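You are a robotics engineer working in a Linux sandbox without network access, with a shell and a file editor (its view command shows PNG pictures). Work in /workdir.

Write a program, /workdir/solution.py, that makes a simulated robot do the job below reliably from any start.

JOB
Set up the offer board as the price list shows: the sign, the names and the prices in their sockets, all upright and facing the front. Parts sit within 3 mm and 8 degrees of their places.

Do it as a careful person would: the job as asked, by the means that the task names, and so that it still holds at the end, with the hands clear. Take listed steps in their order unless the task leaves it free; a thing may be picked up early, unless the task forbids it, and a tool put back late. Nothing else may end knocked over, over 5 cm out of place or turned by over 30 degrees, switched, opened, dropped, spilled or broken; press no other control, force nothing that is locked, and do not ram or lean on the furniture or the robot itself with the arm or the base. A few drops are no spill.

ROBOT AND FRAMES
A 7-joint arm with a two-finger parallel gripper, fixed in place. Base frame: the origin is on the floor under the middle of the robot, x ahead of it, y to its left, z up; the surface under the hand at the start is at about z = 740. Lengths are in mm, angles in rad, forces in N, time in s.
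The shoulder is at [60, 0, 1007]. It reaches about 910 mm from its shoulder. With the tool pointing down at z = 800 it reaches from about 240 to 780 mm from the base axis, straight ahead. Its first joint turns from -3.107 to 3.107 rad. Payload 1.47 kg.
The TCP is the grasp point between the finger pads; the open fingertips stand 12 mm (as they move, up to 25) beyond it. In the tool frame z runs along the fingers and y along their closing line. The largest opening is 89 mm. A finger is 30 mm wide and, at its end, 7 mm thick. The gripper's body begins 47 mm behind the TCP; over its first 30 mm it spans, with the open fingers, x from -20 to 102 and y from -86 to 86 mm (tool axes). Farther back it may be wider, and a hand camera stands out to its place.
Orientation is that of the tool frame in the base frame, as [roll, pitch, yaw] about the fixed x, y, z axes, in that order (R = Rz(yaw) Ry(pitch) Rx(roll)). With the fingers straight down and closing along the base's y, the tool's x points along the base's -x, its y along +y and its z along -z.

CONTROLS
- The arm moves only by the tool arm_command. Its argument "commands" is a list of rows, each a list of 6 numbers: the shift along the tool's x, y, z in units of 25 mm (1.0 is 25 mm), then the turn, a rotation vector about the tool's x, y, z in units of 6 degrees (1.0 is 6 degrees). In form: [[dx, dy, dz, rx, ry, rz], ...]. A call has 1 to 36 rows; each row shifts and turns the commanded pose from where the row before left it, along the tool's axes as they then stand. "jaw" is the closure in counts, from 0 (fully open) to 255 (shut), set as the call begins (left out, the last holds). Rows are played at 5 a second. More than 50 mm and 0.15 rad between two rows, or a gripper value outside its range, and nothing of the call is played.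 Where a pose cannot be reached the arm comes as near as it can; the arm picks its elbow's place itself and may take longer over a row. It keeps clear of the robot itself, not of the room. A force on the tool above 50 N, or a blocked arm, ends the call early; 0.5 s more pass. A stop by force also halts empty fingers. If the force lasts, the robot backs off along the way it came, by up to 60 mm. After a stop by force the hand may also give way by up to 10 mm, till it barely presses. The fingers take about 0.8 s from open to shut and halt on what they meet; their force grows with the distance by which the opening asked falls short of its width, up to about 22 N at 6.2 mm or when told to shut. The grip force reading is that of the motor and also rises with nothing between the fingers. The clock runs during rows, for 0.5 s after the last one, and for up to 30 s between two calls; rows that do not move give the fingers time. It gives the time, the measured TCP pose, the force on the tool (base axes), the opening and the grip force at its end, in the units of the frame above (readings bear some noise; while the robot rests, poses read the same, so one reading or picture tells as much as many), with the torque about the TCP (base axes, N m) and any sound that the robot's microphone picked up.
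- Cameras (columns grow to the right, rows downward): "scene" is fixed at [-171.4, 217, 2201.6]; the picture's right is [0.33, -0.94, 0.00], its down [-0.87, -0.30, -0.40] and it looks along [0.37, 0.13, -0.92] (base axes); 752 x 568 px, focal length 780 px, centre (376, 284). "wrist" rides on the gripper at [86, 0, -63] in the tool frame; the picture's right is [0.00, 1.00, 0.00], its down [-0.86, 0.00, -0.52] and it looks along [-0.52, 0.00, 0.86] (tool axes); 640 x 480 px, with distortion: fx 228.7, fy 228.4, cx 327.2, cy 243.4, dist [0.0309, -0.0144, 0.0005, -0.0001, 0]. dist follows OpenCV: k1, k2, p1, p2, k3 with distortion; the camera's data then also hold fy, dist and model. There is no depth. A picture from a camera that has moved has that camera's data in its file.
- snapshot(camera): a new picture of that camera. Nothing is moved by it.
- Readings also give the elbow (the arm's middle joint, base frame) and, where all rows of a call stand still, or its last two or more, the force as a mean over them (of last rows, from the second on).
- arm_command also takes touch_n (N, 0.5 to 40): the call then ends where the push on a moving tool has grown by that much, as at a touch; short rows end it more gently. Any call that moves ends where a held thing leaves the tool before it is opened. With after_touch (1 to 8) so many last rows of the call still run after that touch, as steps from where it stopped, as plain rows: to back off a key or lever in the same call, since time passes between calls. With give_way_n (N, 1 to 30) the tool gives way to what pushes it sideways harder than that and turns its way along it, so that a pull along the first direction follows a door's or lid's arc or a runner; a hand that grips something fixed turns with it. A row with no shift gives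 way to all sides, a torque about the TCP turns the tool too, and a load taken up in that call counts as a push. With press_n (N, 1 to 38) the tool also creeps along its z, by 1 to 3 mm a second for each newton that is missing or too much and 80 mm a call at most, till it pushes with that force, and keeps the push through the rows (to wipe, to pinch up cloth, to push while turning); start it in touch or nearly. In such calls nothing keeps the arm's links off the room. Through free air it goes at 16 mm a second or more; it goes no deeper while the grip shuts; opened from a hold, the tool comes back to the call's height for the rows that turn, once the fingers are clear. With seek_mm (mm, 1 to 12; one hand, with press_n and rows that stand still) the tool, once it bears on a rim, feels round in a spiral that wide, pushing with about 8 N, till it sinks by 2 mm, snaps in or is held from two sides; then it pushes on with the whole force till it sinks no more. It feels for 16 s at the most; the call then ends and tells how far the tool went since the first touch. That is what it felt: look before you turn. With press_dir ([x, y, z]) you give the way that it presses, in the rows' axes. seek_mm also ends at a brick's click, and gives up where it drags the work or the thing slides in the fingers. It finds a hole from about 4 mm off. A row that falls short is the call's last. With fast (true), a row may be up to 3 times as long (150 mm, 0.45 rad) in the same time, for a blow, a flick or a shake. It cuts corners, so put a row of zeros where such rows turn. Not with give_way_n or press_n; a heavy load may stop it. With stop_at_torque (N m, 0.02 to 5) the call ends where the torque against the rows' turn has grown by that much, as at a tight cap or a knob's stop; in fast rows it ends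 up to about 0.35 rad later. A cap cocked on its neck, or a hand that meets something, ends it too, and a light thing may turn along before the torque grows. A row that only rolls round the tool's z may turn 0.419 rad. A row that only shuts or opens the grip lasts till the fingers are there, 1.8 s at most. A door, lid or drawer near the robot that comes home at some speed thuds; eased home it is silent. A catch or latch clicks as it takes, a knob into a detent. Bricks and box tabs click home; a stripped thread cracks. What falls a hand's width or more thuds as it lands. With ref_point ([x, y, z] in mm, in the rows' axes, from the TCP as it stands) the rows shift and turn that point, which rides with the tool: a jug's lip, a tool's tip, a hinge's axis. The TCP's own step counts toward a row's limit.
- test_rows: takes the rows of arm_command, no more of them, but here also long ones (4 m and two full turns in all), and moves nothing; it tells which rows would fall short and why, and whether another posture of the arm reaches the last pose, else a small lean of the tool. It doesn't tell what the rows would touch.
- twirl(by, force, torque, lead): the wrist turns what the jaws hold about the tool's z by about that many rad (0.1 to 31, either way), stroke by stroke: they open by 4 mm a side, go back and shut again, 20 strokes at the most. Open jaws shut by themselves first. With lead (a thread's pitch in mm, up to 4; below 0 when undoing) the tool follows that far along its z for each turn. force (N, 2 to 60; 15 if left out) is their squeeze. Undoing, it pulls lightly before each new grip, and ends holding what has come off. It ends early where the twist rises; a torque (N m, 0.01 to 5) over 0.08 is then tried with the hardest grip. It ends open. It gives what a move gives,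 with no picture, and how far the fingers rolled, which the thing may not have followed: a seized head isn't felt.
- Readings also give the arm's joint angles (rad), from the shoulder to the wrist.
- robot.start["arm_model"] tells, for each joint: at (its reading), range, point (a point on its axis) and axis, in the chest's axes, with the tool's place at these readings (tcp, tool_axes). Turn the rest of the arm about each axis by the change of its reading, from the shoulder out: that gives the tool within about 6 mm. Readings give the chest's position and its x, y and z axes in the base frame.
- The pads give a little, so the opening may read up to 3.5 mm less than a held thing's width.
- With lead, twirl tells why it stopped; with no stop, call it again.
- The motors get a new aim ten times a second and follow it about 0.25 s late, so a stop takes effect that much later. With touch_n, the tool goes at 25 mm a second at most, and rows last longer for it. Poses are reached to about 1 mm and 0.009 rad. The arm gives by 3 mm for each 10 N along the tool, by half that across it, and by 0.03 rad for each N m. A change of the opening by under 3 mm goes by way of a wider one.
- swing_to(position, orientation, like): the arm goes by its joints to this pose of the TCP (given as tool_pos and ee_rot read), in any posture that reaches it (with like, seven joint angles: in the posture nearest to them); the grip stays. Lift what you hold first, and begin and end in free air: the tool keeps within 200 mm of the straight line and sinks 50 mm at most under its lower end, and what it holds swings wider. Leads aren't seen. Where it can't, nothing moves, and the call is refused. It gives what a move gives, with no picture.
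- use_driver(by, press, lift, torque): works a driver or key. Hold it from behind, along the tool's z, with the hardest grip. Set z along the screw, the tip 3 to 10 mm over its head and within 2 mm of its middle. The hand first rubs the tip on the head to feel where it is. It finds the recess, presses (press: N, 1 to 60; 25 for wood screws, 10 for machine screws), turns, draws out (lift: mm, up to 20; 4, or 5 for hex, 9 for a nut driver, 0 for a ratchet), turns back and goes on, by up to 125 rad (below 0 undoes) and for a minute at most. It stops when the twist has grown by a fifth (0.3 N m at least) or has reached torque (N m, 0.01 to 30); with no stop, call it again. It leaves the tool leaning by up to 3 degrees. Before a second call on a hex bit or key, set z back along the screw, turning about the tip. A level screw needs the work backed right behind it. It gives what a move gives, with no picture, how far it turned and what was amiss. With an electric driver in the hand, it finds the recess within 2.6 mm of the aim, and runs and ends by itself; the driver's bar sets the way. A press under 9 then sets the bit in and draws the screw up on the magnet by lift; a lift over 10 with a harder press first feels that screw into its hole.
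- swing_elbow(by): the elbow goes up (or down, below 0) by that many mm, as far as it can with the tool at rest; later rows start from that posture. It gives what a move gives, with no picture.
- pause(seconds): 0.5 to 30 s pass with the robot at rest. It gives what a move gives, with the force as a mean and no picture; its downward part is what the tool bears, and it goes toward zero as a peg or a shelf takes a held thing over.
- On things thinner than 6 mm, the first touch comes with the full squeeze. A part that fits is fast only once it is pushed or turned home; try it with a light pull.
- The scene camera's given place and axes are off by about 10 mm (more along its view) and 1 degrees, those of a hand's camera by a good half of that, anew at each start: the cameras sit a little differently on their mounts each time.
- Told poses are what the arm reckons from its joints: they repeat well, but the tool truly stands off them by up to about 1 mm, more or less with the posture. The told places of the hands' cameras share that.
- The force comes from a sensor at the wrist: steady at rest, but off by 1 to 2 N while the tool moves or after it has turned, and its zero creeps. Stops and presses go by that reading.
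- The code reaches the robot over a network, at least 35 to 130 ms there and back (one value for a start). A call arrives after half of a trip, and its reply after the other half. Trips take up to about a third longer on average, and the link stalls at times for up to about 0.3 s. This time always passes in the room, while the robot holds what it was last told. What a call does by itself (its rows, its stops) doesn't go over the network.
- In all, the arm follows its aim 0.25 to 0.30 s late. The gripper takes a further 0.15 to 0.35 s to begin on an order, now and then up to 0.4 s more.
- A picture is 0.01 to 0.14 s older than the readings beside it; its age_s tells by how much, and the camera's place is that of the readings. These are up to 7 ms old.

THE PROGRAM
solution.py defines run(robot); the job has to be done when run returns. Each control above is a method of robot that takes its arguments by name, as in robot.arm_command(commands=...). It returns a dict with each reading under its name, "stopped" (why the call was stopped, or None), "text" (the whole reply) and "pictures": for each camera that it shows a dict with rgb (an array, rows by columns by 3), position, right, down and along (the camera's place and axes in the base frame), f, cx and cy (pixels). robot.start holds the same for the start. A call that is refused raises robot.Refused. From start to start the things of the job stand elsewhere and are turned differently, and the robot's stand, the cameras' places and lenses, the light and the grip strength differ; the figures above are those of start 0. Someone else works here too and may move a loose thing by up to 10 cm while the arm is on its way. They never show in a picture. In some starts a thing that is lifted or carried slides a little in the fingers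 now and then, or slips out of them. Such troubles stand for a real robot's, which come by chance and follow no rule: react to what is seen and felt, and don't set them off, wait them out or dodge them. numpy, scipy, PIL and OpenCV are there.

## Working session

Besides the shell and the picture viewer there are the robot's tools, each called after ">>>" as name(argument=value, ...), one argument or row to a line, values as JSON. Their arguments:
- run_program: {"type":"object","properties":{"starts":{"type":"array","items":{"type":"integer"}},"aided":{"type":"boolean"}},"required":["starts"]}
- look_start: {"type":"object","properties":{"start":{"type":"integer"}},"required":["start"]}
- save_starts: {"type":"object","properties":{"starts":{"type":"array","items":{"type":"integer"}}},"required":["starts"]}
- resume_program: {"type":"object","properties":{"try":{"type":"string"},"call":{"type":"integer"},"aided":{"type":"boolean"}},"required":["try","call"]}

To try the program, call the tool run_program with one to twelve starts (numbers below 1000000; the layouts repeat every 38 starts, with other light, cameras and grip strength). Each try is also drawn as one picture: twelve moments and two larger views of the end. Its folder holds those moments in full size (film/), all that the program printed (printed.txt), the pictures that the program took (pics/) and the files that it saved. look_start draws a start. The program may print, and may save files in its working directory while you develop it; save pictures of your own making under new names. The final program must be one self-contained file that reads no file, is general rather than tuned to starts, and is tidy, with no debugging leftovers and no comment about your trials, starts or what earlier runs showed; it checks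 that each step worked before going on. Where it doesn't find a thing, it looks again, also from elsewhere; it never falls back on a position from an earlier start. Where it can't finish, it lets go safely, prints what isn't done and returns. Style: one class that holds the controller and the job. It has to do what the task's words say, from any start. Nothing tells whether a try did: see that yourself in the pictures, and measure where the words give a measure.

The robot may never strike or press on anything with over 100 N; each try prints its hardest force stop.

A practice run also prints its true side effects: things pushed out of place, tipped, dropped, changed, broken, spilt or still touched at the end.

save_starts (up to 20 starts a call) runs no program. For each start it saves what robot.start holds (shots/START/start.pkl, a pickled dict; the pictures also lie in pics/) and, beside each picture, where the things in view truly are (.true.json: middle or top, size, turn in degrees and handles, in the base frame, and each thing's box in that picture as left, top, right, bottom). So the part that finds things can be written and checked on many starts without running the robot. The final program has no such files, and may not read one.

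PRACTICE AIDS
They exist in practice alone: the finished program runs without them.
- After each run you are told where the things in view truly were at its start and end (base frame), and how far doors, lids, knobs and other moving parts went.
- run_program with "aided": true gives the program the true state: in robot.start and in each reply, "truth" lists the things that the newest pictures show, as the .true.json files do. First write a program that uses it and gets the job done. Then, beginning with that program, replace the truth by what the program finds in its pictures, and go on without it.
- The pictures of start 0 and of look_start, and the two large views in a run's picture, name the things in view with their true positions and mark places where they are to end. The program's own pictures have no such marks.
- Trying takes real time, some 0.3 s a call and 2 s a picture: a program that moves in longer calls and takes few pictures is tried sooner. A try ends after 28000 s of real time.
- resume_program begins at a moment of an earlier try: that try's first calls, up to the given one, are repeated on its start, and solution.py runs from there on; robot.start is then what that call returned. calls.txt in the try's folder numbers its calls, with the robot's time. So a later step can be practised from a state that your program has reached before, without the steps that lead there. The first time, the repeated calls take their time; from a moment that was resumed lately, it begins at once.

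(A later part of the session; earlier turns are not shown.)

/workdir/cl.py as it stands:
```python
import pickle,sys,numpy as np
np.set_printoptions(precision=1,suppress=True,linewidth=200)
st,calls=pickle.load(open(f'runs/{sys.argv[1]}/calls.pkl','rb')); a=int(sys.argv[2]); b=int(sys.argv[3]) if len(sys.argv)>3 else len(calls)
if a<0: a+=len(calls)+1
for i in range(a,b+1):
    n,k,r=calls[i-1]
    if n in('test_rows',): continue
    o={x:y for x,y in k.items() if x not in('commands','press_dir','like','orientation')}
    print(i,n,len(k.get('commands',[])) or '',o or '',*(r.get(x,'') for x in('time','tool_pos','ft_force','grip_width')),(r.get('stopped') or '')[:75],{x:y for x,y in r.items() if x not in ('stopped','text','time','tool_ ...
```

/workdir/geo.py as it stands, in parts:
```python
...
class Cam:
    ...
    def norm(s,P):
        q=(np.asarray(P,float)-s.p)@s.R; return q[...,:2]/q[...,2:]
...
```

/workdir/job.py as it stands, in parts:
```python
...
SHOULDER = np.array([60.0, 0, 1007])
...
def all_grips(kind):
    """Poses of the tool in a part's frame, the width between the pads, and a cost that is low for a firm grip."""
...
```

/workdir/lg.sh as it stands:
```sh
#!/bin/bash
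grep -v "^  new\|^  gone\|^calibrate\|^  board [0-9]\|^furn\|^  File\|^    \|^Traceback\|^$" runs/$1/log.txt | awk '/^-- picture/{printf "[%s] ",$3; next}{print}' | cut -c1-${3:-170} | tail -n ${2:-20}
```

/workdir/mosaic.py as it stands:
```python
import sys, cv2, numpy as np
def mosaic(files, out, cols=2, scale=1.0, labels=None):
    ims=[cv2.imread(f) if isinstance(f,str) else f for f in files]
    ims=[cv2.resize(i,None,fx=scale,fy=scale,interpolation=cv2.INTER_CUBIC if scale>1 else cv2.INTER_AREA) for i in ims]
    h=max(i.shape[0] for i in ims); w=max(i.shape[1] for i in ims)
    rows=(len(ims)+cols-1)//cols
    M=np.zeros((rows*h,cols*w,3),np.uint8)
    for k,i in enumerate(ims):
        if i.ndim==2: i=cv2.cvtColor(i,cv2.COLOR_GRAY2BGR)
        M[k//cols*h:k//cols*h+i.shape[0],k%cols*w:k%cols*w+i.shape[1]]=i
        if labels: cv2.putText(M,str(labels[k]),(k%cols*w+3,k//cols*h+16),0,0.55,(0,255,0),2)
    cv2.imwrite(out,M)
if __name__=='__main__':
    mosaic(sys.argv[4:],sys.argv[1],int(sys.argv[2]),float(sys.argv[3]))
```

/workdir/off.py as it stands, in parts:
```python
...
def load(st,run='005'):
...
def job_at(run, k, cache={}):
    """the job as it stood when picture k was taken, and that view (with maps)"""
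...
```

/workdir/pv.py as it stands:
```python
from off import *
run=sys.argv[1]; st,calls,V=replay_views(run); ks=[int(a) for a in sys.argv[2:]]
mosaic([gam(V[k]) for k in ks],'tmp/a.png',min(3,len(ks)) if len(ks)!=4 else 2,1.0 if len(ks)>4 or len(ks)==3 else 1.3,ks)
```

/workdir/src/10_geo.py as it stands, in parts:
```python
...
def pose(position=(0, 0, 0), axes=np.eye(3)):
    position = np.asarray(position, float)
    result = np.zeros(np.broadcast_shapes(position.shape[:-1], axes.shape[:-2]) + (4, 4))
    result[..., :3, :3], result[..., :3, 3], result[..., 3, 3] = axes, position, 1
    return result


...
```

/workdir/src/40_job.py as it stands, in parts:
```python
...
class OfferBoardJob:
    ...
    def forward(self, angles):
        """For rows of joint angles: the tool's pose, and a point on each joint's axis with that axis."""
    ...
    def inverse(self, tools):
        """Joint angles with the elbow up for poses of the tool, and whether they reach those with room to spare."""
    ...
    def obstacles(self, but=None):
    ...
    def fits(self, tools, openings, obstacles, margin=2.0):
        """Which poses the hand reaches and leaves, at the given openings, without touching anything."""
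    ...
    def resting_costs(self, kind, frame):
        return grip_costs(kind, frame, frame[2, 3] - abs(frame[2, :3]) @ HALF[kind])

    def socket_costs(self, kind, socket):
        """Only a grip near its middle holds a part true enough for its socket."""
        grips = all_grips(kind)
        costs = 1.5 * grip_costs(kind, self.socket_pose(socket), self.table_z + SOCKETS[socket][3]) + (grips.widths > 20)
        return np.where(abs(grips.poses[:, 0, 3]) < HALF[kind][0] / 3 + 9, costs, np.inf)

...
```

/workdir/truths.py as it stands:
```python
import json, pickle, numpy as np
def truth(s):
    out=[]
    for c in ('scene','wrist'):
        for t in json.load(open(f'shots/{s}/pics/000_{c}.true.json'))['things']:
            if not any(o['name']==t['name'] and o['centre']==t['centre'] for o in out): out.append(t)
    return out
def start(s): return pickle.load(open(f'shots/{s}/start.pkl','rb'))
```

>>> run_program(
  starts=[48,49,50,53,54,55,58,59],
  aided=true,
)

```text
start 48: the program ran to its end; ended at 828 s after 475 calls; force stops 0; side effects: none; picture: runs/021_start48/film.png
truly, at the start (base frame, mm): offer board middle [437.0, 506.0, 798.0], turned -49.0 degrees; offer sign middle [264.0, 716.0, 772.0], turned -45.0 degrees; soy sauce name block middle [175.0, 558.0, 762.0], turned -150.0 degrees; number seven block middle [547.0, 320.0, 762.0], turned 124.0 degrees; number nine block middle [777.0, 117.0, 758.0], turned 74.0 degrees; number five block middle [647.0, 27.0, 758.0], turned -109.0 degrees; oyster sauce name block middle [230.0, 402.0, 758.0], turned -18.0 degrees; number five block middle [709.0, 91.0, 758.0], turned -18.0 degrees; number eight block middle [661.0, 495.0, 758.0], turned 94.0 degrees;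 number zero block middle [364.0, 334.0, 758.0], turned -121.0 degrees; sugar name block middle [136.0, 453.0, 758.0], turned 161.0 degrees; number three block middle [306.0, 335.0, 758.0], turned 27.0 degrees; number six block middle [356.0, 256.0, 758.0], turned -127.0 degrees; number zero block middle [401.0, 153.0, 758.0], turned 6.0 degrees; vinegar name block middle [129.0, 624.0, 762.0], turned -51.0 degrees; name tray middle [187.0, 640.0, 746.0], turned -45.0 degrees
truly, at the end (base frame, mm): offer board middle [437.0, 506.0, 798.0], turned -49.0 degrees; offer sign middle [503.0, 563.0, 874.0], turned -49.0 degrees; soy sauce name block middle [415.0, 585.0, 831.0], turned -49.0 degrees; number seven block middle [472.0, 520.0, 831.0], turned -49.0 degrees; number nine block middle [506.0, 481.0, 831.0], turned -49.0 degrees; number five block middle [428.0, 483.0, 799.0], turned -49.0 degrees; oyster sauce name block middle [371.0, 547.0, 799.0], turned -48.0 degrees; number five block middle [532.0, 451.0, 831.0], turned -49.0 degrees; number eight block middle [463.0, 442.0, 799.0], turned -48.0 degrees; number zero block middle [446.0, 375.0, 767.0], turned -49.0 degrees; sugar name block middle [328.0, 508.0, 767.0], turned -49.0 degrees; number three block middle [384.0, 444.0, 767.0], turned -49.0 degrees; number six block middle [420.0, 404.0, 767.0], turned -49.0 degrees; number zero block middle [490.0, 413.0, 799.0], turned -48.0 degrees; number two block middle [516.0, 198.0, 762.0], turned -65.0 degrees; number tray middle [583.0, 223.0, 746.0], turned -45.0 degrees
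'SUGAR': test drop
'0': test drop
'OYSTER SAUCE': test drop
'5': test drop
'SOY SAUCE': test drop
'7': test drop
The offer board is set up.
cpu 49 s, robot 828 s, 95 pictures

start 49: the program ran to its end; ended at 16 s after 13 calls; force stops 0; side effects: none; picture: runs/021_start49/film.png
truly, at the start (base frame, mm): offer board middle [271.0, 502.0, 798.0], turned -40.0 degrees; offer sign middle [158.0, 752.0, 772.0], turned -45.0 degrees; soy sauce name block middle [166.0, 390.0, 758.0], turned -30.0 degrees; number seven block middle [540.0, 189.0, 762.0], turned 75.0 degrees; number nine block middle [220.0, 319.0, 758.0], turned 66.0 degrees; number five block middle [476.0, 387.0, 762.0], turned -42.0 degrees; oyster sauce name block middle [103.0, 622.0, 762.0], turned 45.0 degrees; number five block middle [387.0, 664.0, 758.0], turned -36.0 degrees; number eight block middle [285.0, 228.0, 758.0], turned -6.0 degrees; number zero block middle [662.0, 148.0, 758.0], turned 145.0 degrees; sugar name block middle [98.0, 734.0, 762.0], turned -48.0 degrees; number three block middle [564.0, 284.0, 762.0], turned 136.0 degrees; number six block middle [436.0, 321.0, 762.0], turned -99.0 degrees; number zero block middle [361.0, 173.0, 758.0], turned 8.0 degrees; number two block middle [410.0, 233.0, 762.0], turned -65.0 degrees; number one block middle [499.0, 237.0, 762.0], turned -45.0 degrees
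truly, at the end (base frame, mm): offer board middle [271.0, 502.0, 798.0], turned -40.0 degrees; offer sign middle [158.0, 752.0, 772.0], turned -45.0 degrees; soy sauce name block middle [166.0, 390.0, 758.0], turned -30.0 degrees; number seven block middle [540.0, 189.0, 762.0], turned 75.0 degrees; number nine block middle [220.0, 319.0, 758.0], turned 66.0 degrees; number five block middle [476.0, 387.0, 762.0], turned -42.0 degrees; oyster sauce name block middle [103.0, 622.0, 762.0], turned 45.0 degrees; number five block middle [387.0, 664.0, 758.0], turned -36.0 degrees; number eight block middle [285.0, 228.0, 758.0], turned -6.0 degrees; number zero block middle [662.0, 148.0, 758.0], turned 145.0 degrees; sugar name block middle [98.0, 734.0, 762.0], turned -48.0 degrees; number three block middle [564.0, 284.0, 762.0], turned 136.0 degrees; number six block middle [436.0, 321.0, 762.0], turned -99.0 degrees; number zero block middle [361.0, 173.0, 758.0], turned 8.0 degrees
The job cannot go on: it found no way there; nothing moved
Not done: socket 1, socket 2, socket 3, socket 4, socket 5, socket 6, socket 7, socket 8, socket 9, socket 10, socket 11, socket 12, socket 13
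cpu 2 s, robot 16 s, 5 pictures

start 50: the program ran to its end; ended at 7612 s after 3522 calls; force stops 0; side effects: none; picture: runs/021_start50/film.png
truly, at the start (base frame, mm): offer board middle [378.0, 506.0, 798.0], turned -45.0 degrees; offer sign middle [215.0, 745.0, 772.0], turned -50.0 degrees; soy sauce name block middle [137.0, 713.0, 762.0], turned -166.0 degrees; number seven block middle [354.0, 260.0, 758.0], turned -5.0 degrees; number nine block middle [397.0, 160.0, 758.0], turned -86.0 degrees; number five block middle [358.0, 331.0, 758.0], turned -178.0 degrees; oyster sauce name block middle [70.0, 585.0, 762.0], turned -46.0 degrees; number five block middle [462.0, 132.0, 758.0], turned 93.0 degrees; number eight block middle [420.0, 203.0, 758.0], turned -177.0 degrees; number zero block middle [587.0, 448.0, 758.0], turned -36.0 degrees; sugar name block middle [470.0, 676.0, 758.0], turned -161.0 degrees; number three block middle [659.0, 437.0, 758.0], turned 25.0 degrees; number six block middle [564.0, 363.0, 762.0], turned -21.0 degrees; number zero block middle [323.0, 300.0, 758.0], turned 157.0 degrees; vinegar name block middle [72.0, 665.0, 762.0], turned -56.0 degrees; name tray middle [132.0, 676.0, 746.0], turned -50.0 degrees
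truly, at the end (base frame, mm): offer board middle [379.0, 506.0, 798.0], turned -45.0 degrees; offer sign middle [440.0, 568.0, 874.0], turned -45.0 degrees; soy sauce name block middle [347.0, 579.0, 828.0], turned -45.0 degrees; number seven block middle [412.0, 523.0, 831.0], turned -45.0 degrees; number nine block middle [448.0, 486.0, 831.0], turned -45.0 degrees; number five block middle [371.0, 482.0, 799.0], turned -45.0 degrees; oyster sauce name block middle [224.0, 414.0, 784.0], turned 113.0 degrees; number five block middle [477.0, 457.0, 831.0], turned -45.0 degrees; number eight block middle [407.0, 445.0, 799.0], turned -45.0 degrees; number zero block middle [435.0, 416.0, 799.0], turned -45.0 degrees; sugar name block middle [270.0, 501.0, 767.0], turned -45.0 degrees; number three block middle [329.0, 441.0, 767.0], turned -45.0 degrees; number six block middle [367.0, 403.0, 767.0], turned -45.0 degrees; number zero block middle [395.0, 375.0, 767.0], turned -46.0 degrees; number two block middle [481.0, 233.0, 762.0], turned -65.0 degrees; number tray middle [548.0, 258.0, 746.0], turned -45.0 degrees
'OYSTER SAUCE': test drop
'OYSTER SAUCE': it was not found where the fingers can take it
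'8': test drop
'SOY SAUCE': test drop
'SPECIAL OFFER': test drop
'OYSTER SAUCE': it was not found where the fingers can take it
'SOY SAUCE': it was not found where the fingers can take it
Not done: OYSTER SAUCE, SOY SAUCE
cpu 1379 s, robot 7612 s, 773 pictures

start 53: the program ran to its end; ended at 1005 s after 549 calls; force stops 0; side effects: none; picture: runs/021_start53/film.png
truly, at the start (base frame, mm): offer board middle [533.0, -100.0, 798.0], turned -180.0 degrees; offer sign middle [533.0, 231.0, 772.0], turned -91.0 degrees; soy sauce name block middle [365.0, 25.0, 758.0], turned -77.0 degrees; number seven block middle [308.0, -567.0, 758.0], turned -46.0 degrees; number nine block middle [665.0, -295.0, 758.0], turned -177.0 degrees; number five block middle [281.0, -426.0, 758.0], turned -38.0 degrees; oyster sauce name block middle [488.0, 85.0, 758.0], turned 162.0 degrees; number five block middle [288.0, -89.0, 758.0], turned -56.0 degrees; number eight block middle [346.0, -385.0, 762.0], turned -18.0 degrees; number zero block middle [465.0, -393.0, 762.0], turned -127.0 degrees; sugar name block middle [609.0, 49.0, 758.0], turned 175.0 degrees; number three block middle [281.0, -316.0, 758.0], turned 172.0 degrees; number six block middle [315.0, -194.0, 758.0], turned 40.0 degrees; number zero block middle [273.0, -218.0, 758.0], turned 90.0 degrees; number two block middle [355.0, -325.0, 762.0], turned -110.0 degrees; number one block middle [420.0, -385.0, 762.0], turned -90.0 degrees
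truly, at the end (base frame, mm): offer board middle [533.0, -100.0, 798.0], turned -180.0 degrees; offer sign middle [533.0, -186.0, 874.0], turned -180.0 degrees; soy sauce name block middle [608.0, -134.0, 831.0], turned -180.0 degrees; number seven block middle [522.0, -135.0, 831.0], turned -179.0 degrees; number nine block middle [469.0, -135.0, 831.0], turned -179.0 degrees; number five block middle [429.0, -135.0, 831.0], turned -180.0 degrees; oyster sauce name block middle [607.0, -76.0, 799.0], turned -180.0 degrees; number five block middle [521.0, -77.0, 799.0], turned -180.0 degrees; number eight block middle [470.0, -77.0, 799.0], turned -180.0 degrees; number zero block middle [429.0, -77.0, 799.0], turned -179.0 degrees; sugar name block middle [606.0, -18.0, 767.0], turned -179.0 degrees; number three block middle [520.0, -18.0, 767.0], turned -179.0 degrees; number six block middle [469.0, -19.0, 767.0], turned -179.0 degrees; number zero block middle [429.0, -20.0, 767.0], turned -179.0 degrees; number two block middle [355.0, -325.0, 762.0], turned -110.0 degrees; name tray middle [425.0, 233.0, 746.0], turned -91.0 degrees
'SUGAR': test drop
'3': the part slipped out of the fingers
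'3': test drop
'OYSTER SAUCE': test drop
'8': test drop
'SPECIAL OFFER': test drop
The offer board is set up.
cpu 62 s, robot 1005 s, 102 pictures

start 54: the program ran to its end; ended at 1107 s after 604 calls; force stops 0; side effects: none; picture: runs/021_start54/film.png
truly, at the start (base frame, mm): offer board middle [396.0, 373.0, 798.0], turned -132.0 degrees; offer sign middle [228.0, 610.0, 772.0], turned -45.0 degrees; soy sauce name block middle [153.0, 321.0, 758.0], turned 113.0 degrees; number seven block middle [354.0, 172.0, 758.0], turned -10.0 degrees; number nine block middle [374.0, 80.0, 758.0], turned -48.0 degrees; number five block middle [617.0, 280.0, 758.0], turned -119.0 degrees; oyster sauce name block middle [50.0, 490.0, 762.0], turned 125.0 degrees; number five block middle [597.0, 328.0, 758.0], turned -160.0 degrees; number eight block middle [463.0, -18.0, 758.0], turned 170.0 degrees; number zero block middle [692.0, 25.0, 758.0], turned -99.0 degrees; sugar name block middle [280.0, 709.0, 758.0], turned -65.0 degrees; number three block middle [633.0, -53.0, 758.0], turned -162.0 degrees; number six block middle [217.0, 242.0, 758.0], turned 108.0 degrees; number zero block middle [648.0, 440.0, 758.0], turned 11.0 degrees; number two block middle [481.0, 92.0, 762.0], turned -65.0 degrees; number one block middle [569.0, 95.0, 762.0], turned -45.0 degrees
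truly, at the end (base frame, mm): offer board middle [396.0, 373.0, 798.0], turned -132.0 degrees; offer sign middle [461.0, 315.0, 874.0], turned -132.0 degrees; soy sauce name block middle [471.0, 406.0, 831.0], turned -132.0 degrees; number seven block middle [414.0, 341.0, 831.0], turned -132.0 degrees; number nine block middle [380.0, 302.0, 831.0], turned -131.0 degrees; number five block middle [353.0, 271.0, 831.0], turned -131.0 degrees; oyster sauce name block middle [428.0, 443.0, 799.0], turned -132.0 degrees; number five block middle [370.0, 379.0, 799.0], turned -132.0 degrees; number eight block middle [337.0, 340.0, 799.0], turned -131.0 degrees; number zero block middle [309.0, 310.0, 799.0], turned -132.0 degrees; sugar name block middle [385.0, 482.0, 767.0], turned -132.0 degrees; number three block middle [327.0, 417.0, 767.0], turned -131.0 degrees; number six block middle [293.0, 379.0, 767.0], turned -131.0 degrees; number zero block middle [267.0, 348.0, 767.0], turned -132.0 degrees; name tray middle [152.0, 534.0, 746.0], turned -45.0 degrees; vinegar name block middle [93.0, 518.0, 762.0], turned -51.0 degrees
'SUGAR': test drop
'OYSTER SAUCE': test drop
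'SOY SAUCE': test drop
'5': test drop
The offer board is set up.
cpu 69 s, robot 1107 s, 109 pictures

start 55: the program ran to its end; ended at 702 s after 399 calls; force stops 0; side effects: none; picture: runs/021_start55/film.png
truly, at the start (base frame, mm): offer board middle [369.0, 402.0, 798.0], turned 47.0 degrees; offer sign middle [171.0, 617.0, 772.0], turned -47.0 degrees; soy sauce name block middle [232.0, 690.0, 758.0], turned -50.0 degrees; number seven block middle [419.0, 26.0, 758.0], turned 153.0 degrees; number nine block middle [570.0, 109.0, 762.0], turned -176.0 degrees; number five block middle [605.0, -22.0, 758.0], turned -67.0 degrees; oyster sauce name block middle [228.0, 251.0, 758.0], turned -97.0 degrees; number five block middle [292.0, 225.0, 758.0], turned 41.0 degrees; number eight block middle [490.0, 275.0, 762.0], turned 10.0 degrees; number zero block middle [634.0, 424.0, 758.0], turned 125.0 degrees; sugar name block middle [463.0, 615.0, 758.0], turned 134.0 degrees; number three block middle [379.0, 228.0, 758.0], turned -140.0 degrees; number six block middle [520.0, 347.0, 758.0], turned 96.0 degrees; number zero block middle [701.0, 18.0, 758.0], turned -27.0 degrees; name tray middle [117.0, 569.0, 746.0], turned -45.0 degrees; vinegar name block middle [58.0, 553.0, 762.0], turned -51.0 degrees
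truly, at the end (base frame, mm): offer board middle [369.0, 402.0, 798.0], turned 47.0 degrees; offer sign middle [306.0, 460.0, 874.0], turned 47.0 degrees; soy sauce name block middle [294.0, 372.0, 831.0], turned 47.0 degrees; number seven block middle [351.0, 434.0, 831.0], turned 47.0 degrees; number nine block middle [388.0, 472.0, 831.0], turned 47.0 degrees; number five block middle [415.0, 501.0, 831.0], turned 47.0 degrees; oyster sauce name block middle [335.0, 331.0, 799.0], turned 47.0 degrees; number five block middle [394.0, 394.0, 799.0], turned 46.0 degrees; number eight block middle [430.0, 433.0, 799.0], turned 47.0 degrees; number zero block middle [499.0, 421.0, 767.0], turned 47.0 degrees; sugar name block middle [378.0, 292.0, 767.0], turned 47.0 degrees; number three block middle [436.0, 354.0, 767.0], turned 47.0 degrees; number six block middle [472.0, 392.0, 767.0], turned 47.0 degrees; number zero block middle [457.0, 461.0, 799.0], turned 47.0 degrees; number one block middle [534.0, 131.0, 762.0], turned -45.0 degrees; number tray middle [513.0, 152.0, 746.0], turned -45.0 degrees
'3': test drop
'7': test drop
The offer board is set up.
cpu 42 s, robot 702 s, 73 pictures

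start 58: the program ran to its end; ended at 1010 s after 546 calls; force stops 0; side effects: none; picture: runs/021_start58/film.png
truly, at the start (base frame, mm): offer board middle [481.0, 39.0, 798.0], turned -77.0 degrees; offer sign middle [530.0, 310.0, 772.0], turned -92.0 degrees; soy sauce name block middle [609.0, 278.0, 758.0], turned -110.0 degrees; number seven block middle [622.0, -217.0, 758.0], turned 155.0 degrees; number nine block middle [376.0, -351.0, 762.0], turned 162.0 degrees; number five block middle [281.0, -256.0, 758.0], turned 141.0 degrees; oyster sauce name block middle [315.0, 18.0, 758.0], turned 82.0 degrees; number five block middle [429.0, -175.0, 762.0], turned -54.0 degrees; number eight block middle [256.0, -206.0, 758.0], turned -37.0 degrees; number zero block middle [261.0, -71.0, 758.0], turned 127.0 degrees; sugar name block middle [605.0, 405.0, 758.0], turned -65.0 degrees; number three block middle [298.0, -114.0, 758.0], turned -53.0 degrees; number six block middle [465.0, -503.0, 758.0], turned 6.0 degrees; number zero block middle [417.0, -470.0, 758.0], turned -45.0 degrees; number two block middle [355.0, -225.0, 762.0], turned -110.0 degrees; number one block middle [420.0, -285.0, 762.0], turned -90.0 degrees
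truly, at the end (base frame, mm): offer board middle [481.0, 39.0, 798.0], turned -77.0 degrees; offer sign middle [566.0, 60.0, 874.0], turned -77.0 degrees; soy sauce name block middle [498.0, 120.0, 831.0], turned -77.0 degrees; number seven block middle [518.0, 35.0, 831.0], turned -76.0 degrees; number nine block middle [529.0, -15.0, 831.0], turned -77.0 degrees; number five block middle [461.0, 23.0, 799.0], turned -76.0 degrees; oyster sauce name block middle [442.0, 106.0, 799.0], turned -76.0 degrees; number five block middle [539.0, -54.0, 831.0], turned -77.0 degrees; number eight block middle [472.0, -28.0, 799.0], turned -77.0 degrees; number zero block middle [482.0, -67.0, 799.0], turned -76.0 degrees; sugar name block middle [385.0, 92.0, 767.0], turned -77.0 degrees; number three block middle [404.0, 8.0, 767.0], turned -77.0 degrees; number six block middle [416.0, -41.0, 767.0], turned -77.0 degrees; number zero block middle [425.0, -80.0, 767.0], turned -76.0 degrees; name tray middle [422.0, 314.0, 746.0], turned -92.0 degrees; vinegar name block middle [371.0, 346.0, 762.0], turned -98.0 degrees
'SUGAR': test drop
'0': test drop
'5': test drop
'8': test drop
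'0': test drop
'SPECIAL OFFER': test drop
The offer board is set up.
cpu 51 s, robot 1010 s, 95 pictures

start 59: the program ran to its end; ended at 1059 s after 592 calls; force stops 0; side effects: none; picture: runs/021_start59/film.png
truly, at the start (base frame, mm): offer board middle [348.0, 547.0, 798.0], turned -49.0 degrees; offer sign middle [185.0, 777.0, 772.0], turned -50.0 degrees; soy sauce name block middle [-8.0, 675.0, 762.0], turned -54.0 degrees; number seven block middle [666.0, 215.0, 758.0], turned -26.0 degrees; number nine block middle [311.0, 283.0, 758.0], turned -5.0 degrees; number five block middle [458.0, 158.0, 758.0], turned 157.0 degrees; oyster sauce name block middle [271.0, 374.0, 758.0], turned 13.0 degrees; number five block middle [183.0, 475.0, 758.0], turned 132.0 degrees; number eight block middle [600.0, 443.0, 758.0], turned 107.0 degrees; number zero block middle [479.0, 109.0, 758.0], turned 42.0 degrees; sugar name block middle [123.0, 462.0, 758.0], turned 129.0 degrees; number three block middle [539.0, 701.0, 758.0], turned 135.0 degrees; number six block middle [633.0, 501.0, 758.0], turned 126.0 degrees; number zero block middle [628.0, 118.0, 758.0], turned 68.0 degrees; number two block middle [445.0, 269.0, 762.0], turned -65.0 degrees; number one block middle [534.0, 272.0, 762.0], turned -45.0 degrees
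truly, at the end (base frame, mm): offer board middle [348.0, 547.0, 798.0], turned -49.0 degrees; offer sign middle [413.0, 604.0, 874.0], turned -49.0 degrees; soy sauce name block middle [325.0, 625.0, 831.0], turned -49.0 degrees; number seven block middle [382.0, 560.0, 831.0], turned -49.0 degrees; number nine block middle [415.0, 522.0, 831.0], turned -49.0 degrees; number five block middle [443.0, 491.0, 831.0], turned -49.0 degrees; oyster sauce name block middle [282.0, 587.0, 799.0], turned -49.0 degrees; number five block middle [338.0, 523.0, 799.0], turned -49.0 degrees; number eight block middle [372.0, 484.0, 799.0], turned -49.0 degrees; number zero block middle [355.0, 414.0, 767.0], turned -49.0 degrees; sugar name block middle [238.0, 549.0, 767.0], turned -49.0 degrees; number three block middle [539.0, 701.0, 758.0], turned 135.0 degrees; number six block middle [329.0, 445.0, 767.0], turned -49.0 degrees; number zero block middle [399.0, 454.0, 799.0], turned -49.0 degrees; number two block middle [446.0, 269.0, 762.0], turned -65.0 degrees; number tray middle [513.0, 293.0, 746.0], turned -45.0 degrees
'3': it was not found where the fingers can take it
'8': test drop
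'9': test drop
'SPECIAL OFFER': test drop
'3': it was not found where the fingers can take it
'3': it was not found where the fingers can take it
Not done: 3
cpu 88 s, robot 1059 s, 129 pictures
```

```bash
cd /workdir; cat runs/021_start49/log.txt | tail -20; python cl.py 021_start49 1 14 | cut -c1-260; ./lg.sh 021_start59 400 | cut -c1-170 | grep -v "^  board" | head -60
```

```text
    ~~~~~~~~~~~~~~~~^^^^^^^^^^^^^^^^^^^^^^^^^^^^^^^^^^^^^^^^^^^^^^^^^^^^^^^^^^^^^^
  File "solution.py", line 1343, in survey_view
    self.swing(pose(polar(radius, azimuth, z), tool_axes(azimuth, tilt)))
    ~~~~~~~~~~^^^^^^^^^^^^^^^^^^^^^^^^^^^^^^^^^^^^^^^^^^^^^^^^^^^^^^^^^^^
  File "solution.py", line 946, in swing
    self.reading = self.robot.swing_to(position=goal[:3, 3].tolist(),
                   ~~~~~~~~~~~~~~~~~~~^^^^^^^^^^^^^^^^^^^^^^^^^^^^^^^
                                       orientation=Rotation.from_matrix(goal[:3, :3]).as_euler("xyz").tolist(),
                                       ^^^^^^^^^^^^^^^^^^^^^^^^^^^^^^^^^^^^^^^^^^^^^^^^^^^^^^^^^^^^^^^^^^^^^^^^
                                       like=np.clip(self.inverse(goal[None])[0][0], low, high).tolist())
                                       ^^^^^^^^^^^^^^^^^^^^^^^^^^^^^^^^^^^^^^^^^^^^^^^^^^^^^^^^^^^^^^^^^
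  File "solution.py", line 1952, in call
    r = getattr(s.r, name)(**k)
           ~~~~~~~~~~~~^^
Refused: it found no way there; nothing moved

1 arm_command 2  1.0 [377.3, 104.4, 1150.6] [0.0, 0.2, 0.3] 88.7  
2 swing_to  {'position': [245.95203516590772, 398.775426296126, 1180.0]} 4.5 [246.0, 398.9, 1180.0] [3.8, 0.1, 0.1] 88.7  
3 snapshot  {'camera': 'wrist'}      {'taken': ''}
4 swing_to  {'position': [458.775426296126, 185.95203516590774, 1180.0]} 7.2 [458.5, 186.8, 1180.3] [4.2, 0.2, 0.2] 88.7  
5 snapshot  {'camera': 'wrist'}      {'taken': ''}
6 swing_to  {'position': [485.00736356719, -113.88037984510913, 1180.0]} 9.1 [484.5, -113.4, 1180.4] [4.3, 0.5, 0.8] 88.7  
7 snapshot  {'camera': 'wrist'}      {'taken': ''}
8 swing_to  {'position': [430.0161887003862, 336.28562279651527, 1200.0]} 12.1 [429.9, 335.9, 1200.0] [4.7, 0.6, -0.6] 88.7  
9 snapshot  {'camera': 'wrist'}      {'taken': ''}
10 swing_to  {'position': [40.23208883596955, 499.6090768673153, 1200.0]} 13.9 [40.1, 498.9, 1199.6] [3.4, 0.7, -1.4] 88.7  
11 snapshot  {'camera': 'wrist'}      {'taken': ''}
12 arm_command 1  15.5 [40.4, 498.8, 1200.0] [3.6, 0.5, -1.4] 88.7  {'mean force': [3.65, 0.52, -1.42]}
[1] [2] [3] [4] [5] [6] [7] [8] [9] examine name [122 461 758|yaw 129 up -0.00 0.00 1.00] 1
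[10] examine name [43 695 762|yaw -55 up 0.00 -0.00 1.00] 1
[11] serve 0 SUGAR [123 461 758|yaw 129 up -0.00 0.00 1.00]
[12] move [123 461 780|yaw -51 up 0.00 0.00 -1.00] open 36 to 0  grip [-0.  0. 22.]
picked 18.1 18.0
[13]   hold 0.87 [-2.   0.2 -1. ] 0.3
  line up [  2.3  -0.2 150.4   0.2   0.2  -0.1]
  lowered 0.4 [0.1 0.2]
[14]   shows SUGAR 1.0 42
examine digit [446 268 762|yaw -63 up 0.00 0.00 1.00] 1
[15] examine digit [479 108 758|yaw 40 up -0.00 -0.00 1.00] 1
[16] examine digit [666 215 758|yaw -23 up -0.00 0.00 1.00] 1
[17] examine digit [632 500 758|yaw 126 up -0.00 0.00 1.00] 1
[18] serve 1 3 [539 700 758|yaw 134 up 0.00 0.00 1.00]
LOOSEN 16
[19] [20] [21] [22] [23] [24] [25] [26] [27] [28] [29] [30] [31] [32] NOT FOUND     ~~~~~~~~~~^^^^^^^^
LookupError: it was not found where the fingers can take it
serve 2 6 [633 501 758|yaw 126 up -0.00 0.00 1.00]
[33] move [624 494 780|yaw 36 up 0.17 0.00 -0.98] open 34 to 2  grip [ 0.  11.6 21.6]
picked 25.9 26.0
[34]   hold 0.88 [-0.4 -0.6 -0.3] 0.6
  line up [-25.8   2.  148.4  -0.    0.5   0.1]
  lowered 0.8 [-0.3  0.5]
[35]   shows 6 0.96 34
serve 3 0 [479 108 758|yaw 42 up -0.00 -0.00 1.00]
[36] move [479 108 780|yaw -137 up -0.00 -0.00 -1.00] open 36 to 3  grip [-0.  0. 22.]
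picked 18.1 18.0
[37]   hold 0.92 [-1.6  0.2 -0.7] 0.6
  line up [  2.5  -0.7 150.1   0.   -0.2  -0.1]
  lowered 0.3 [0.  0.2]
[38]   shows 0 1.0 31
serve 4 OYSTER SAUCE [271 374 758|yaw 13 up -0.00 -0.00 1.00]
[39] move [271 374 780|yaw -167 up 0.00 -0.00 -1.00] open 36 to 4  grip [-0.  0. 22.]
picked 18.1 18.0
[40]   hold 0.92 [ 0.2  0.5 -0.4] 0.2
  line up [ -0.2  -1.3 111.9  -0.2  -0.2   0. ]
  lowered -0.1 [1.  1.1]
[41]   shows OYSTER SAUCE 1.0 42
serve 5 5 [184 474 758|yaw 132 up 0.00 0.00 1.00]
[42] move [183 475 780|yaw 133 up -0.00 -0.00 -1.00] open 36 to 5  grip [ 0.  0. 22.]
picked 18.1 18.0
[43]   hold 0.86 [ 1.4 -0.2  4.1] 0.9
  line up [ -1.8  -0.9 112.6  -0.1  -0.7  -0. ]
  lowered 0.5 [-0.3 -0.5]
[44]   shows 5 0.95 32
serve 6 8 [600 443 758|yaw 107 up 0.00 0.00 1.00]
[45] move [600 445 784|yaw -73 up 0.00 0.00 -1.00] open 36 to 6  grip [ 2.  0. 26.]
picked 18.1 18.0
TEST DROP [-8.2 -7.5  0. ]
SOUND ['heard: thud']
MISHAP test drop [365 473 942|yaw 131 up 0.00 -0.00 -1.00] 
[46] [47] [48] [49]   pinpoint digit [382 491 797|yaw 152 up -0.00 -1.00 -0.00] 0.97 0.76
serve 6 8 [382 491 797|yaw -28 up 0.00 -1.00 0.00]
[50]   shows 8 0.99 25
move [379 485 821|yaw 62 up 0.00 0.00 -1.00] open 44 to None [490 374 753|yaw 41 up 0.00 -1.00 0.00] grip [  0.  -23.9  -7. ]
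picked 25.9 26.0
[51]   board searched None
  hold 0.94 [ 0.5  0.3 -0.9] 0.7
  lowered 0.3 [0.6 0.8]
serve 6 8 [490 375 753|yaw 41 up -0.00 -1.00 0.00]Traceback (most recent call last):
  File "/workdir/cl.py", line 6, in <module>
    n,k,r=calls[i-1]
          ~~~~~^^^^^
IndexError: list index out of range
```

```bash
cd /workdir && python pv.py 021_start59 5 19 20 4 && python t39.py 021_start59:19:3; python t39.py 017_start21:30:3 2>&1 | tail -12; grep -n "furniture" runs/021_start59/log.txt runs/017_start21/log.txt | cut -c1-200; grep -A3 "serve 1 3" runs/017_start21/log.txt | cut -c1-200; python - <<'EOF'
import pickle
st,calls=pickle.load(open('/workdir/runs/021_start59/calls.pkl','rb'))
seen={}
for n,k,r in calls:
    for t in r.get('truth') or []:
        if 'block' not in t['name']: seen[t['name']]=t
for t in seen.values(): print({k:t[k] for k in t if k in('name','centre','yaw','size')})
st,calls=pickle.load(open('/workdir/runs/021_start49/calls.pkl','rb'))
for n,k,r in calls:
    if 'joint angles' in r: print(n,r['joint angles'],k.get('like'))
EOF
```

```text
[539 700 758|yaw 134 up 0.00 0.00 1.00] radius 848.0 in board [9 245 18|yaw -177 up 0.00 0.00 1.00]
  w 18.0 tilt -60.0 n 64 hand 0 ik 0 limb 0 all 0 elbow 0.58
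  w 18.0 tilt -50.0 n 63 hand 8 ik 0 limb 0 all 0 elbow 0.54
  w 18.0 tilt -40.0 n 60 hand 60 ik 0 limb 0 all 0 elbow 0.54
  w 18.0 tilt -30.0 n 60 hand 60 ik 0 limb 0 all 0 elbow 0.54
  w 18.0 tilt -20.0 n 73 hand 73 ik 0 limb 0 all 0 elbow 0.54
  w 18.0 tilt -10.0 n 85 hand 85 ik 0 limb 0 all 0 elbow 0.54
  w 18.0 tilt 10.0 n 85 hand 85 ik 0 limb 0 all 0 elbow 0.54
  w 18.0 tilt 20.0 n 73 hand 73 ik 0 limb 0 all 0 elbow 0.54
  w 18.0 tilt 30.0 n 60 hand 60 ik 0 limb 0 all 0 elbow 0.54
  w 18.0 tilt 40.0 n 60 hand 60 ik 0 limb 0 all 0 elbow 0.54
  w 18.0 tilt 50.0 n 63 hand 63 ik 0 limb 0 all 0 elbow 0.54
  w 18.0 tilt 60.0 n 64 hand 64 ik 0 limb 0 all 0 elbow 0.58
  w 18.0 tilt 70.0 n 63 hand 51 ik 0 limb 0 all 0 elbow 0.62
  w 26.0 tilt -60.0 n 49 hand 0 ik 49 limb 0 all 0 elbow 0.95
  w 26.0 tilt -50.0 n 48 hand 0 ik 48 limb 0 all 0 elbow 1.03
  w 26.0 tilt -40.0 n 48 hand 0 ik 48 limb 5 all 0 elbow 1.0
  w 26.0 tilt -30.0 n 47 hand 0 ik 4 limb 4 all 0 elbow 0.75
  w 26.0 tilt -20.0 n 57 hand 11 ik 0 limb 0 all 0 elbow 0.65
  w 26.0 tilt -10.0 n 67 hand 54 ik 0 limb 0 all 0 elbow 0.59
  w 26.0 tilt 10.0 n 67 hand 67 ik 0 limb 0 all 0 elbow 0.59
  w 26.0 tilt 20.0 n 57 hand 57 ik 0 limb 0 all 0 elbow 0.65
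  w 26.0 tilt 30.0 n 47 hand 47 ik 4 limb 4 all 4 elbow 0.74
  w 26.0 tilt 40.0 n 48 hand 33 ik 48 limb 5 all 5 elbow 1.0
  w 26.0 tilt 50.0 n 48 hand 0 ik 48 limb 0 all 0 elbow 1.03
  w 26.0 tilt 60.0 n 49 hand 0 ik 49 limb 0 all 0 elbow 0.95
  w 26.0 tilt 70.0 n 49 hand 0 ik 49 limb 0 all 0 elbow 1.03
Traceback (most recent call last):
  File "/workdir/t39.py", line 18, in <module>
    run,k,l=a.split(':'); J,v=job_at(run,int(k)); why(J,[p for p in J.parts if p.label==l and p.socket is None][0])
                                                        ~~~~~~~~~~~~~~~~~~~~~~~~~~~~~~~~~~~~~~~~~~~~~~~~~~~~~~~^^^
IndexError: list index out of range
runs/021_start59/log.txt:6:furniture ['[251 942 740|yaw -46 up 0.01 -0.01 1.00]', '[870 432 740|yaw 136 up 0.00 0.00 1.00]'] 2
runs/021_start59/log.txt:12:furniture ['[251 944 741|yaw -46 up 0.00 -0.00 1.00]', '[870 435 740|yaw 135 up 0.00 0.00 1.00]'] 2
runs/017_start21/log.txt:6:furniture ['[256 955 743|yaw -47 up -0.01 0.01 1.00]', '[857 429 740|yaw 135 up 0.00 0.00 1.00]'] 2
runs/017_start21/log.txt:12:furniture ['[252 942 743|yaw -46 up 0.01 -0.01 1.00]', '[871 431 740|yaw 136 up 0.00 0.00 1.00]'] 2
serve 1 3 [540 699 758|yaw 135 up -0.00 0.00 1.00]
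-- picture 15 call 52 t 91.8
move [528 687 782|yaw 45 up 0.50 0.00 -0.87] open 44 to 1  grip [ 0.  16.4 23.9]
picked 26.1 26.0
{'name': 'offer board', 'centre': [348.0, 547.0, 798.0], 'size': [260.0, 202.0, 116.0], 'yaw': -49.0}
{'name': 'offer sign', 'centre': [413.0, 604.0, 874.0], 'size': [160.0, 14.0, 56.0], 'yaw': -49.0}
{'name': 'number tray', 'centre': [513.0, 293.0, 746.0], 'size': [250.0, 210.0, 12.0], 'yaw': -45.0}
{'name': 'name tray', 'centre': [102.0, 707.0, 746.0], 'size': [200.0, 280.0, 12.0], 'yaw': -50.0}
{'name': 'price list', 'centre': [320.0, 1010.0, 873.0], 'size': [420.0, 193.0, 265.0], 'yaw': -46.0}
arm_command [1.218, -0.588, -0.588, 1.927, -0.311, 1.709, -2.477] None
swing_to [1.117, -0.473, 0.012, 2.063, 0.012, 1.065, -0.007] [1.1345598265275771, -0.4733110413752667, 0.0, 2.064288878743247, -8.925831503245385e-05, 1.061972740940148, 3.950770724392427e-05]
swing_to [0.431, -0.475, 0.005, 2.066, 0.005, 1.059, -0.003] [0.43670920171292565, -0.4733110377958132, 0.0, 2.0642889034345955, -0.00024037051520848482, 1.0619727423207532, 0.00036131677290329733]
swing_to [-0.25, -0.478, -0.01, 2.068, -0.003, 1.061, 0.002] [-0.2612070999656159, -0.4735165779200296, 0.0, 2.064442612150451, -0.00035613662779133634, 1.0620246132027191, 0.0006079105953387121]
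swing_to [0.731, -0.522, 0.005, 2.374, -0.003, 0.279, 0.005] [0.7378313007688476, -0.5195424650140814, 0.0, 2.3728099093726565, -0.0005452038492093522, 0.2760968232567293, 0.0005460704419615325]
swing_to [1.588, -0.522, 0.021, 2.375, 0.021, 0.278, -0.012] [1.6102824780912124, -0.5197075035414908, 0.0, 2.37292808664866, 0.0001128553852689054, 0.2761436879151805, -0.00019982001740848077]
arm_command [1.595, -0.522, 0.016, 2.374, 0.024, 0.279, -0.019] None
```

View /workdir/tmp/a.png

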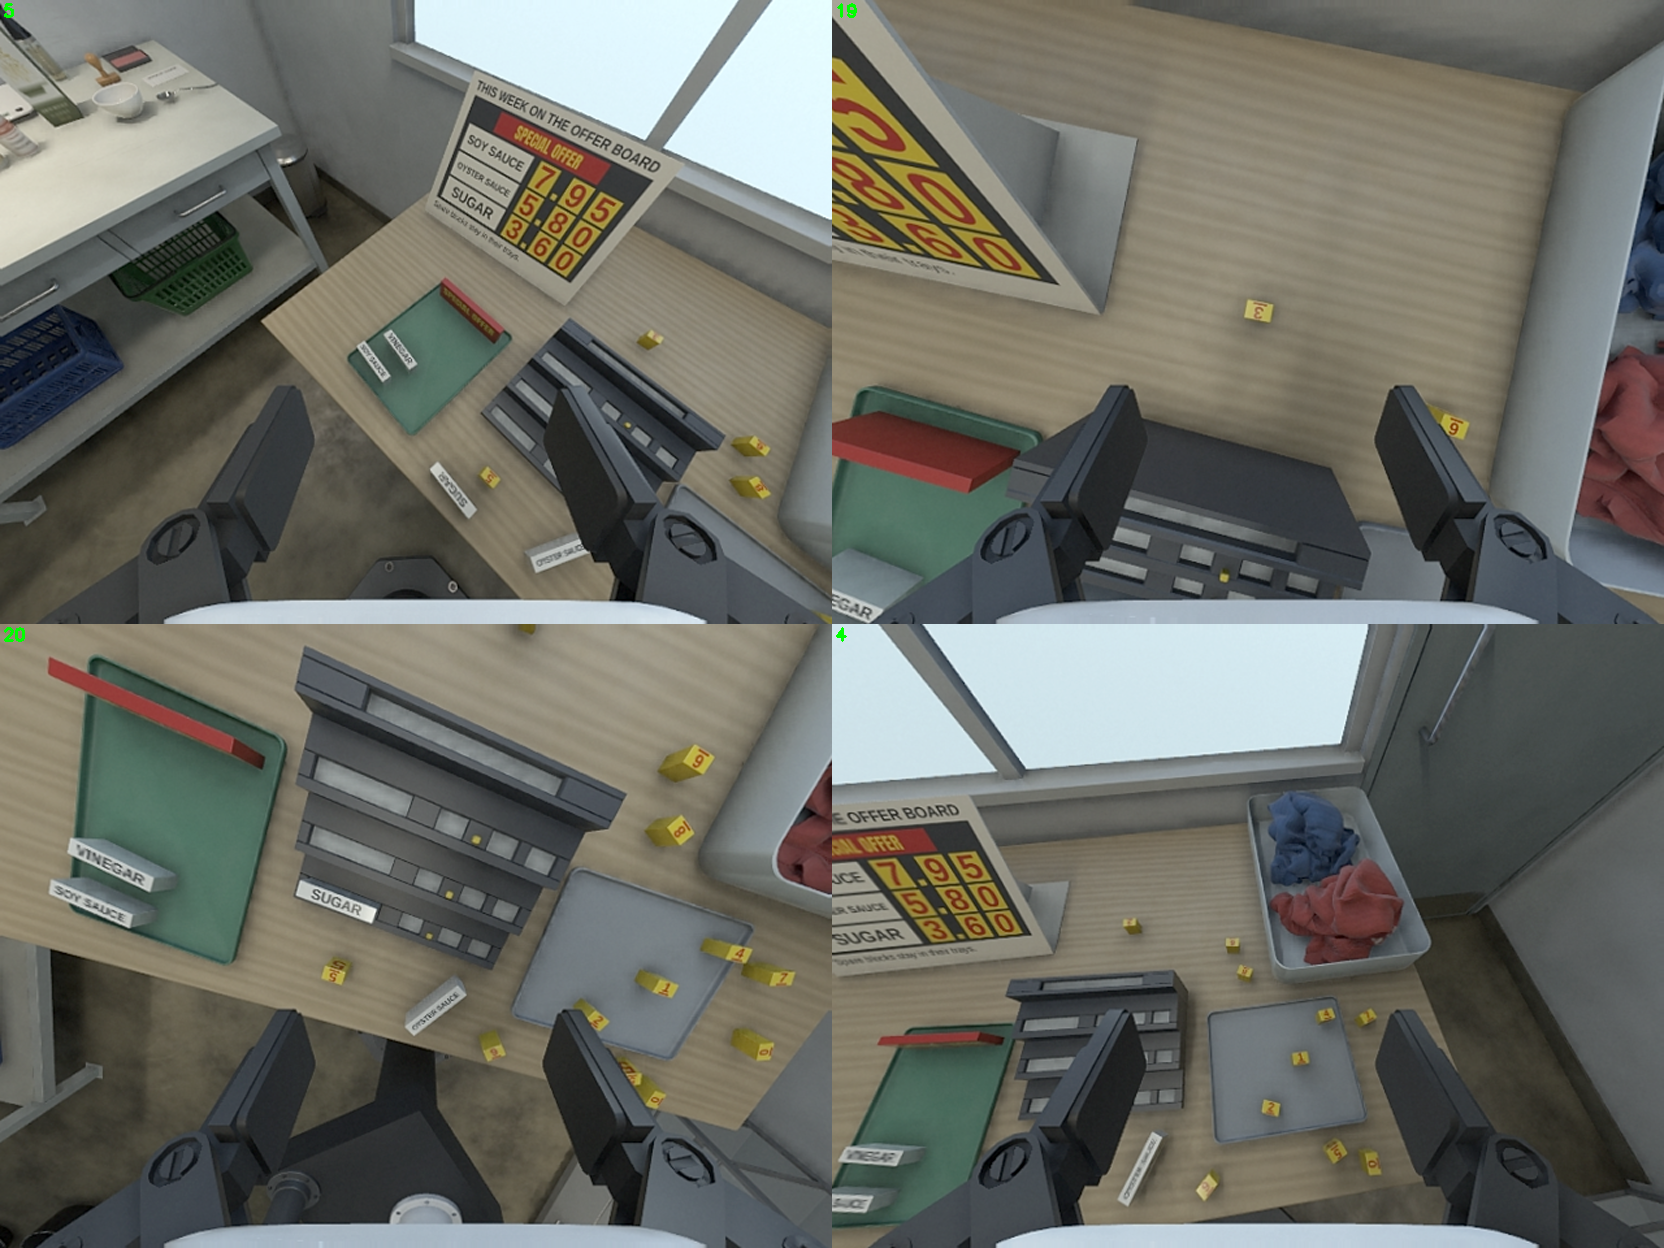

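```bash
cd /workdir && cat > t45.py <<'EOF'
from off import *
J,v=job_at('021_start59',19); p=[p for p in J.parts if p.label=='3'][0]; g=all_grips('digit')
c=g.costs+J.resting_costs('digit',p.pose); ok=np.flatnonzero(np.isfinite(c)); print(len(ok), np.isfinite(c+J.socket_costs('digit',1)).sum())
tools=p.pose@g.poses[ok]; t=time.time()
f=J.fits(tools,g.widths[ok]+8,J.obstacles(p)); print(time.time()-t,f.sum(),[int((c<c[i]).sum()) for i in ok[f]])
t=time.time(); a,good=J.inverse(tools); print(time.time()-t,good.sum())
P=J.forward(a)[1]; 
st=J.robot.start['arm_model']; print(np.array(st['point']),np.array(st['range']),st['at'])
T,P,W=J.forward(np.zeros((1,7))); print(P[0],T[0,:3,3])
for e in (.3,.4,.45,.5,.55,.6,.7,2.8,2.9):
    T,P,W=J.forward(np.array([[0,.3,0,e,0,1,0.]])); print(e,np.linalg.norm(P[0,5]-SHOULDER).round(1),np.linalg.norm(P[0,4]-SHOULDER).round(1), (np.linalg.inv(T[0])@np.r_[P[0,5],1])[:3])
EOF
python t45.py
```

```text
3412 1706
0.916935920715332 9 [2389, 2677, 2195, 2367, 2726, 2836, 2642, 2508, 2484]
0.2526087760925293 347
[[ 60.    0.    0. ]
 [ 60.    0.    0. ]
 [ 36.5 -50.5 287.7]
 [ 81.7 -25.2 295.8]
 [383.1 153.4 270.9]
 [383.1 153.4 270.9]
 [447.6 193.8 174. ]] [[-3.05  3.05]
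 [-2.02  2.06]
 [-3.05  3.05]
 [-0.05  3.16]
 [-3.05  3.05]
 [-1.66  3.11]
 [-3.05  3.05]] [1.13429, -0.19111, -0.61593, 2.02127, -0.11537, 1.27793, -2.58256]
[[  60.     -0.1  1006.9 ]
 [  60.     -0.1  1006.9 ]
 [  59.96   -0.16 1299.94]
 [ 112.39   -0.13 1299.91]
 [  34.89   -0.07 1642.48]
 [  34.89   -0.07 1642.48]
 [ -41.14   -0.08 1739.44]] [ -41.2    -0.07 1889.24]
0.3 648.0 648.0 [ -76.07    0.01 -246.77]
0.4 648.8 648.8 [ -76.07    0.01 -246.77]
0.45 648.6 648.6 [ -76.07    0.01 -246.77]
0.5 648.0 648.0 [ -76.07    0.01 -246.77]
0.55 647.0 647.0 [ -76.07    0.01 -246.77]
0.6 645.6 645.6 [ -76.07    0.01 -246.77]
0.7 641.5 641.5 [ -76.07    0.01 -246.77]
2.8 240.2 240.2 [ -76.07    0.01 -246.77]
2.9 210.7 210.7 [ -76.07    0.01 -246.77]
```

```bash
cd /workdir && head -9 runs/021_start49/log.txt | cut -c1-200; grep furniture runs/016_start11/log.txt | cut -c1-200; python pv.py 021_start49 1 2 3 4 5; grep -c "^furniture" runs/0{16,17,18,19,20,21}_*/log.txt | grep -v ":2$"; grep "^furniture" runs/0{16,17,18,19,20,21}_*/log.txt | grep -E "None|\] [01]$" | cut -c1-170
```

```text
-- picture 1 call 3 t 4.5
-- picture 2 call 5 t 7.2
-- picture 3 call 7 t 9.1
-- picture 4 call 9 t 12.1
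-- picture 5 call 11 t 13.9
furniture [None, '[844 406 740|yaw 135 up 0.00 0.00 1.00]'] 2
FATAL Traceback (most recent call last):
  File "solution.py", line 1924, in run
    self.survey()
furniture ['[215 935 745|yaw -48 up 0.01 -0.01 1.00]', '[844 395 740|yaw 134 up 0.00 0.00 1.00]'] 2
furniture ['[212 941 743|yaw -48 up 0.00 -0.00 1.00]', '[836 400 740|yaw 136 up 0.00 0.00 1.00]'] 2
runs/016_start4/log.txt:4
runs/019_start22/log.txt:4
runs/021_start49/log.txt:1
runs/016_start4/log.txt:furniture [None, '[779 -416 740|yaw 91 up 0.00 0.00 1.00]'] 2
runs/016_start4/log.txt:furniture [None, '[779 -416 740|yaw 91 up 0.00 0.00 1.00]'] 2
runs/016_start4/log.txt:furniture [None, '[779 -415 740|yaw 91 up 0.00 0.00 1.00]'] 2
runs/019_start22/log.txt:furniture [None, '[962 265 740|yaw 134 up 0.00 0.00 1.00]'] 2
runs/019_start22/log.txt:furniture [None, '[962 265 740|yaw 134 up 0.00 0.00 1.00]'] 2
runs/019_start22/log.txt:furniture [None, '[974 249 740|yaw 135 up 0.00 0.00 1.00]'] 2
runs/021_start49/log.txt:furniture [None, '[844 406 740|yaw 135 up 0.00 0.00 1.00]'] 2
```

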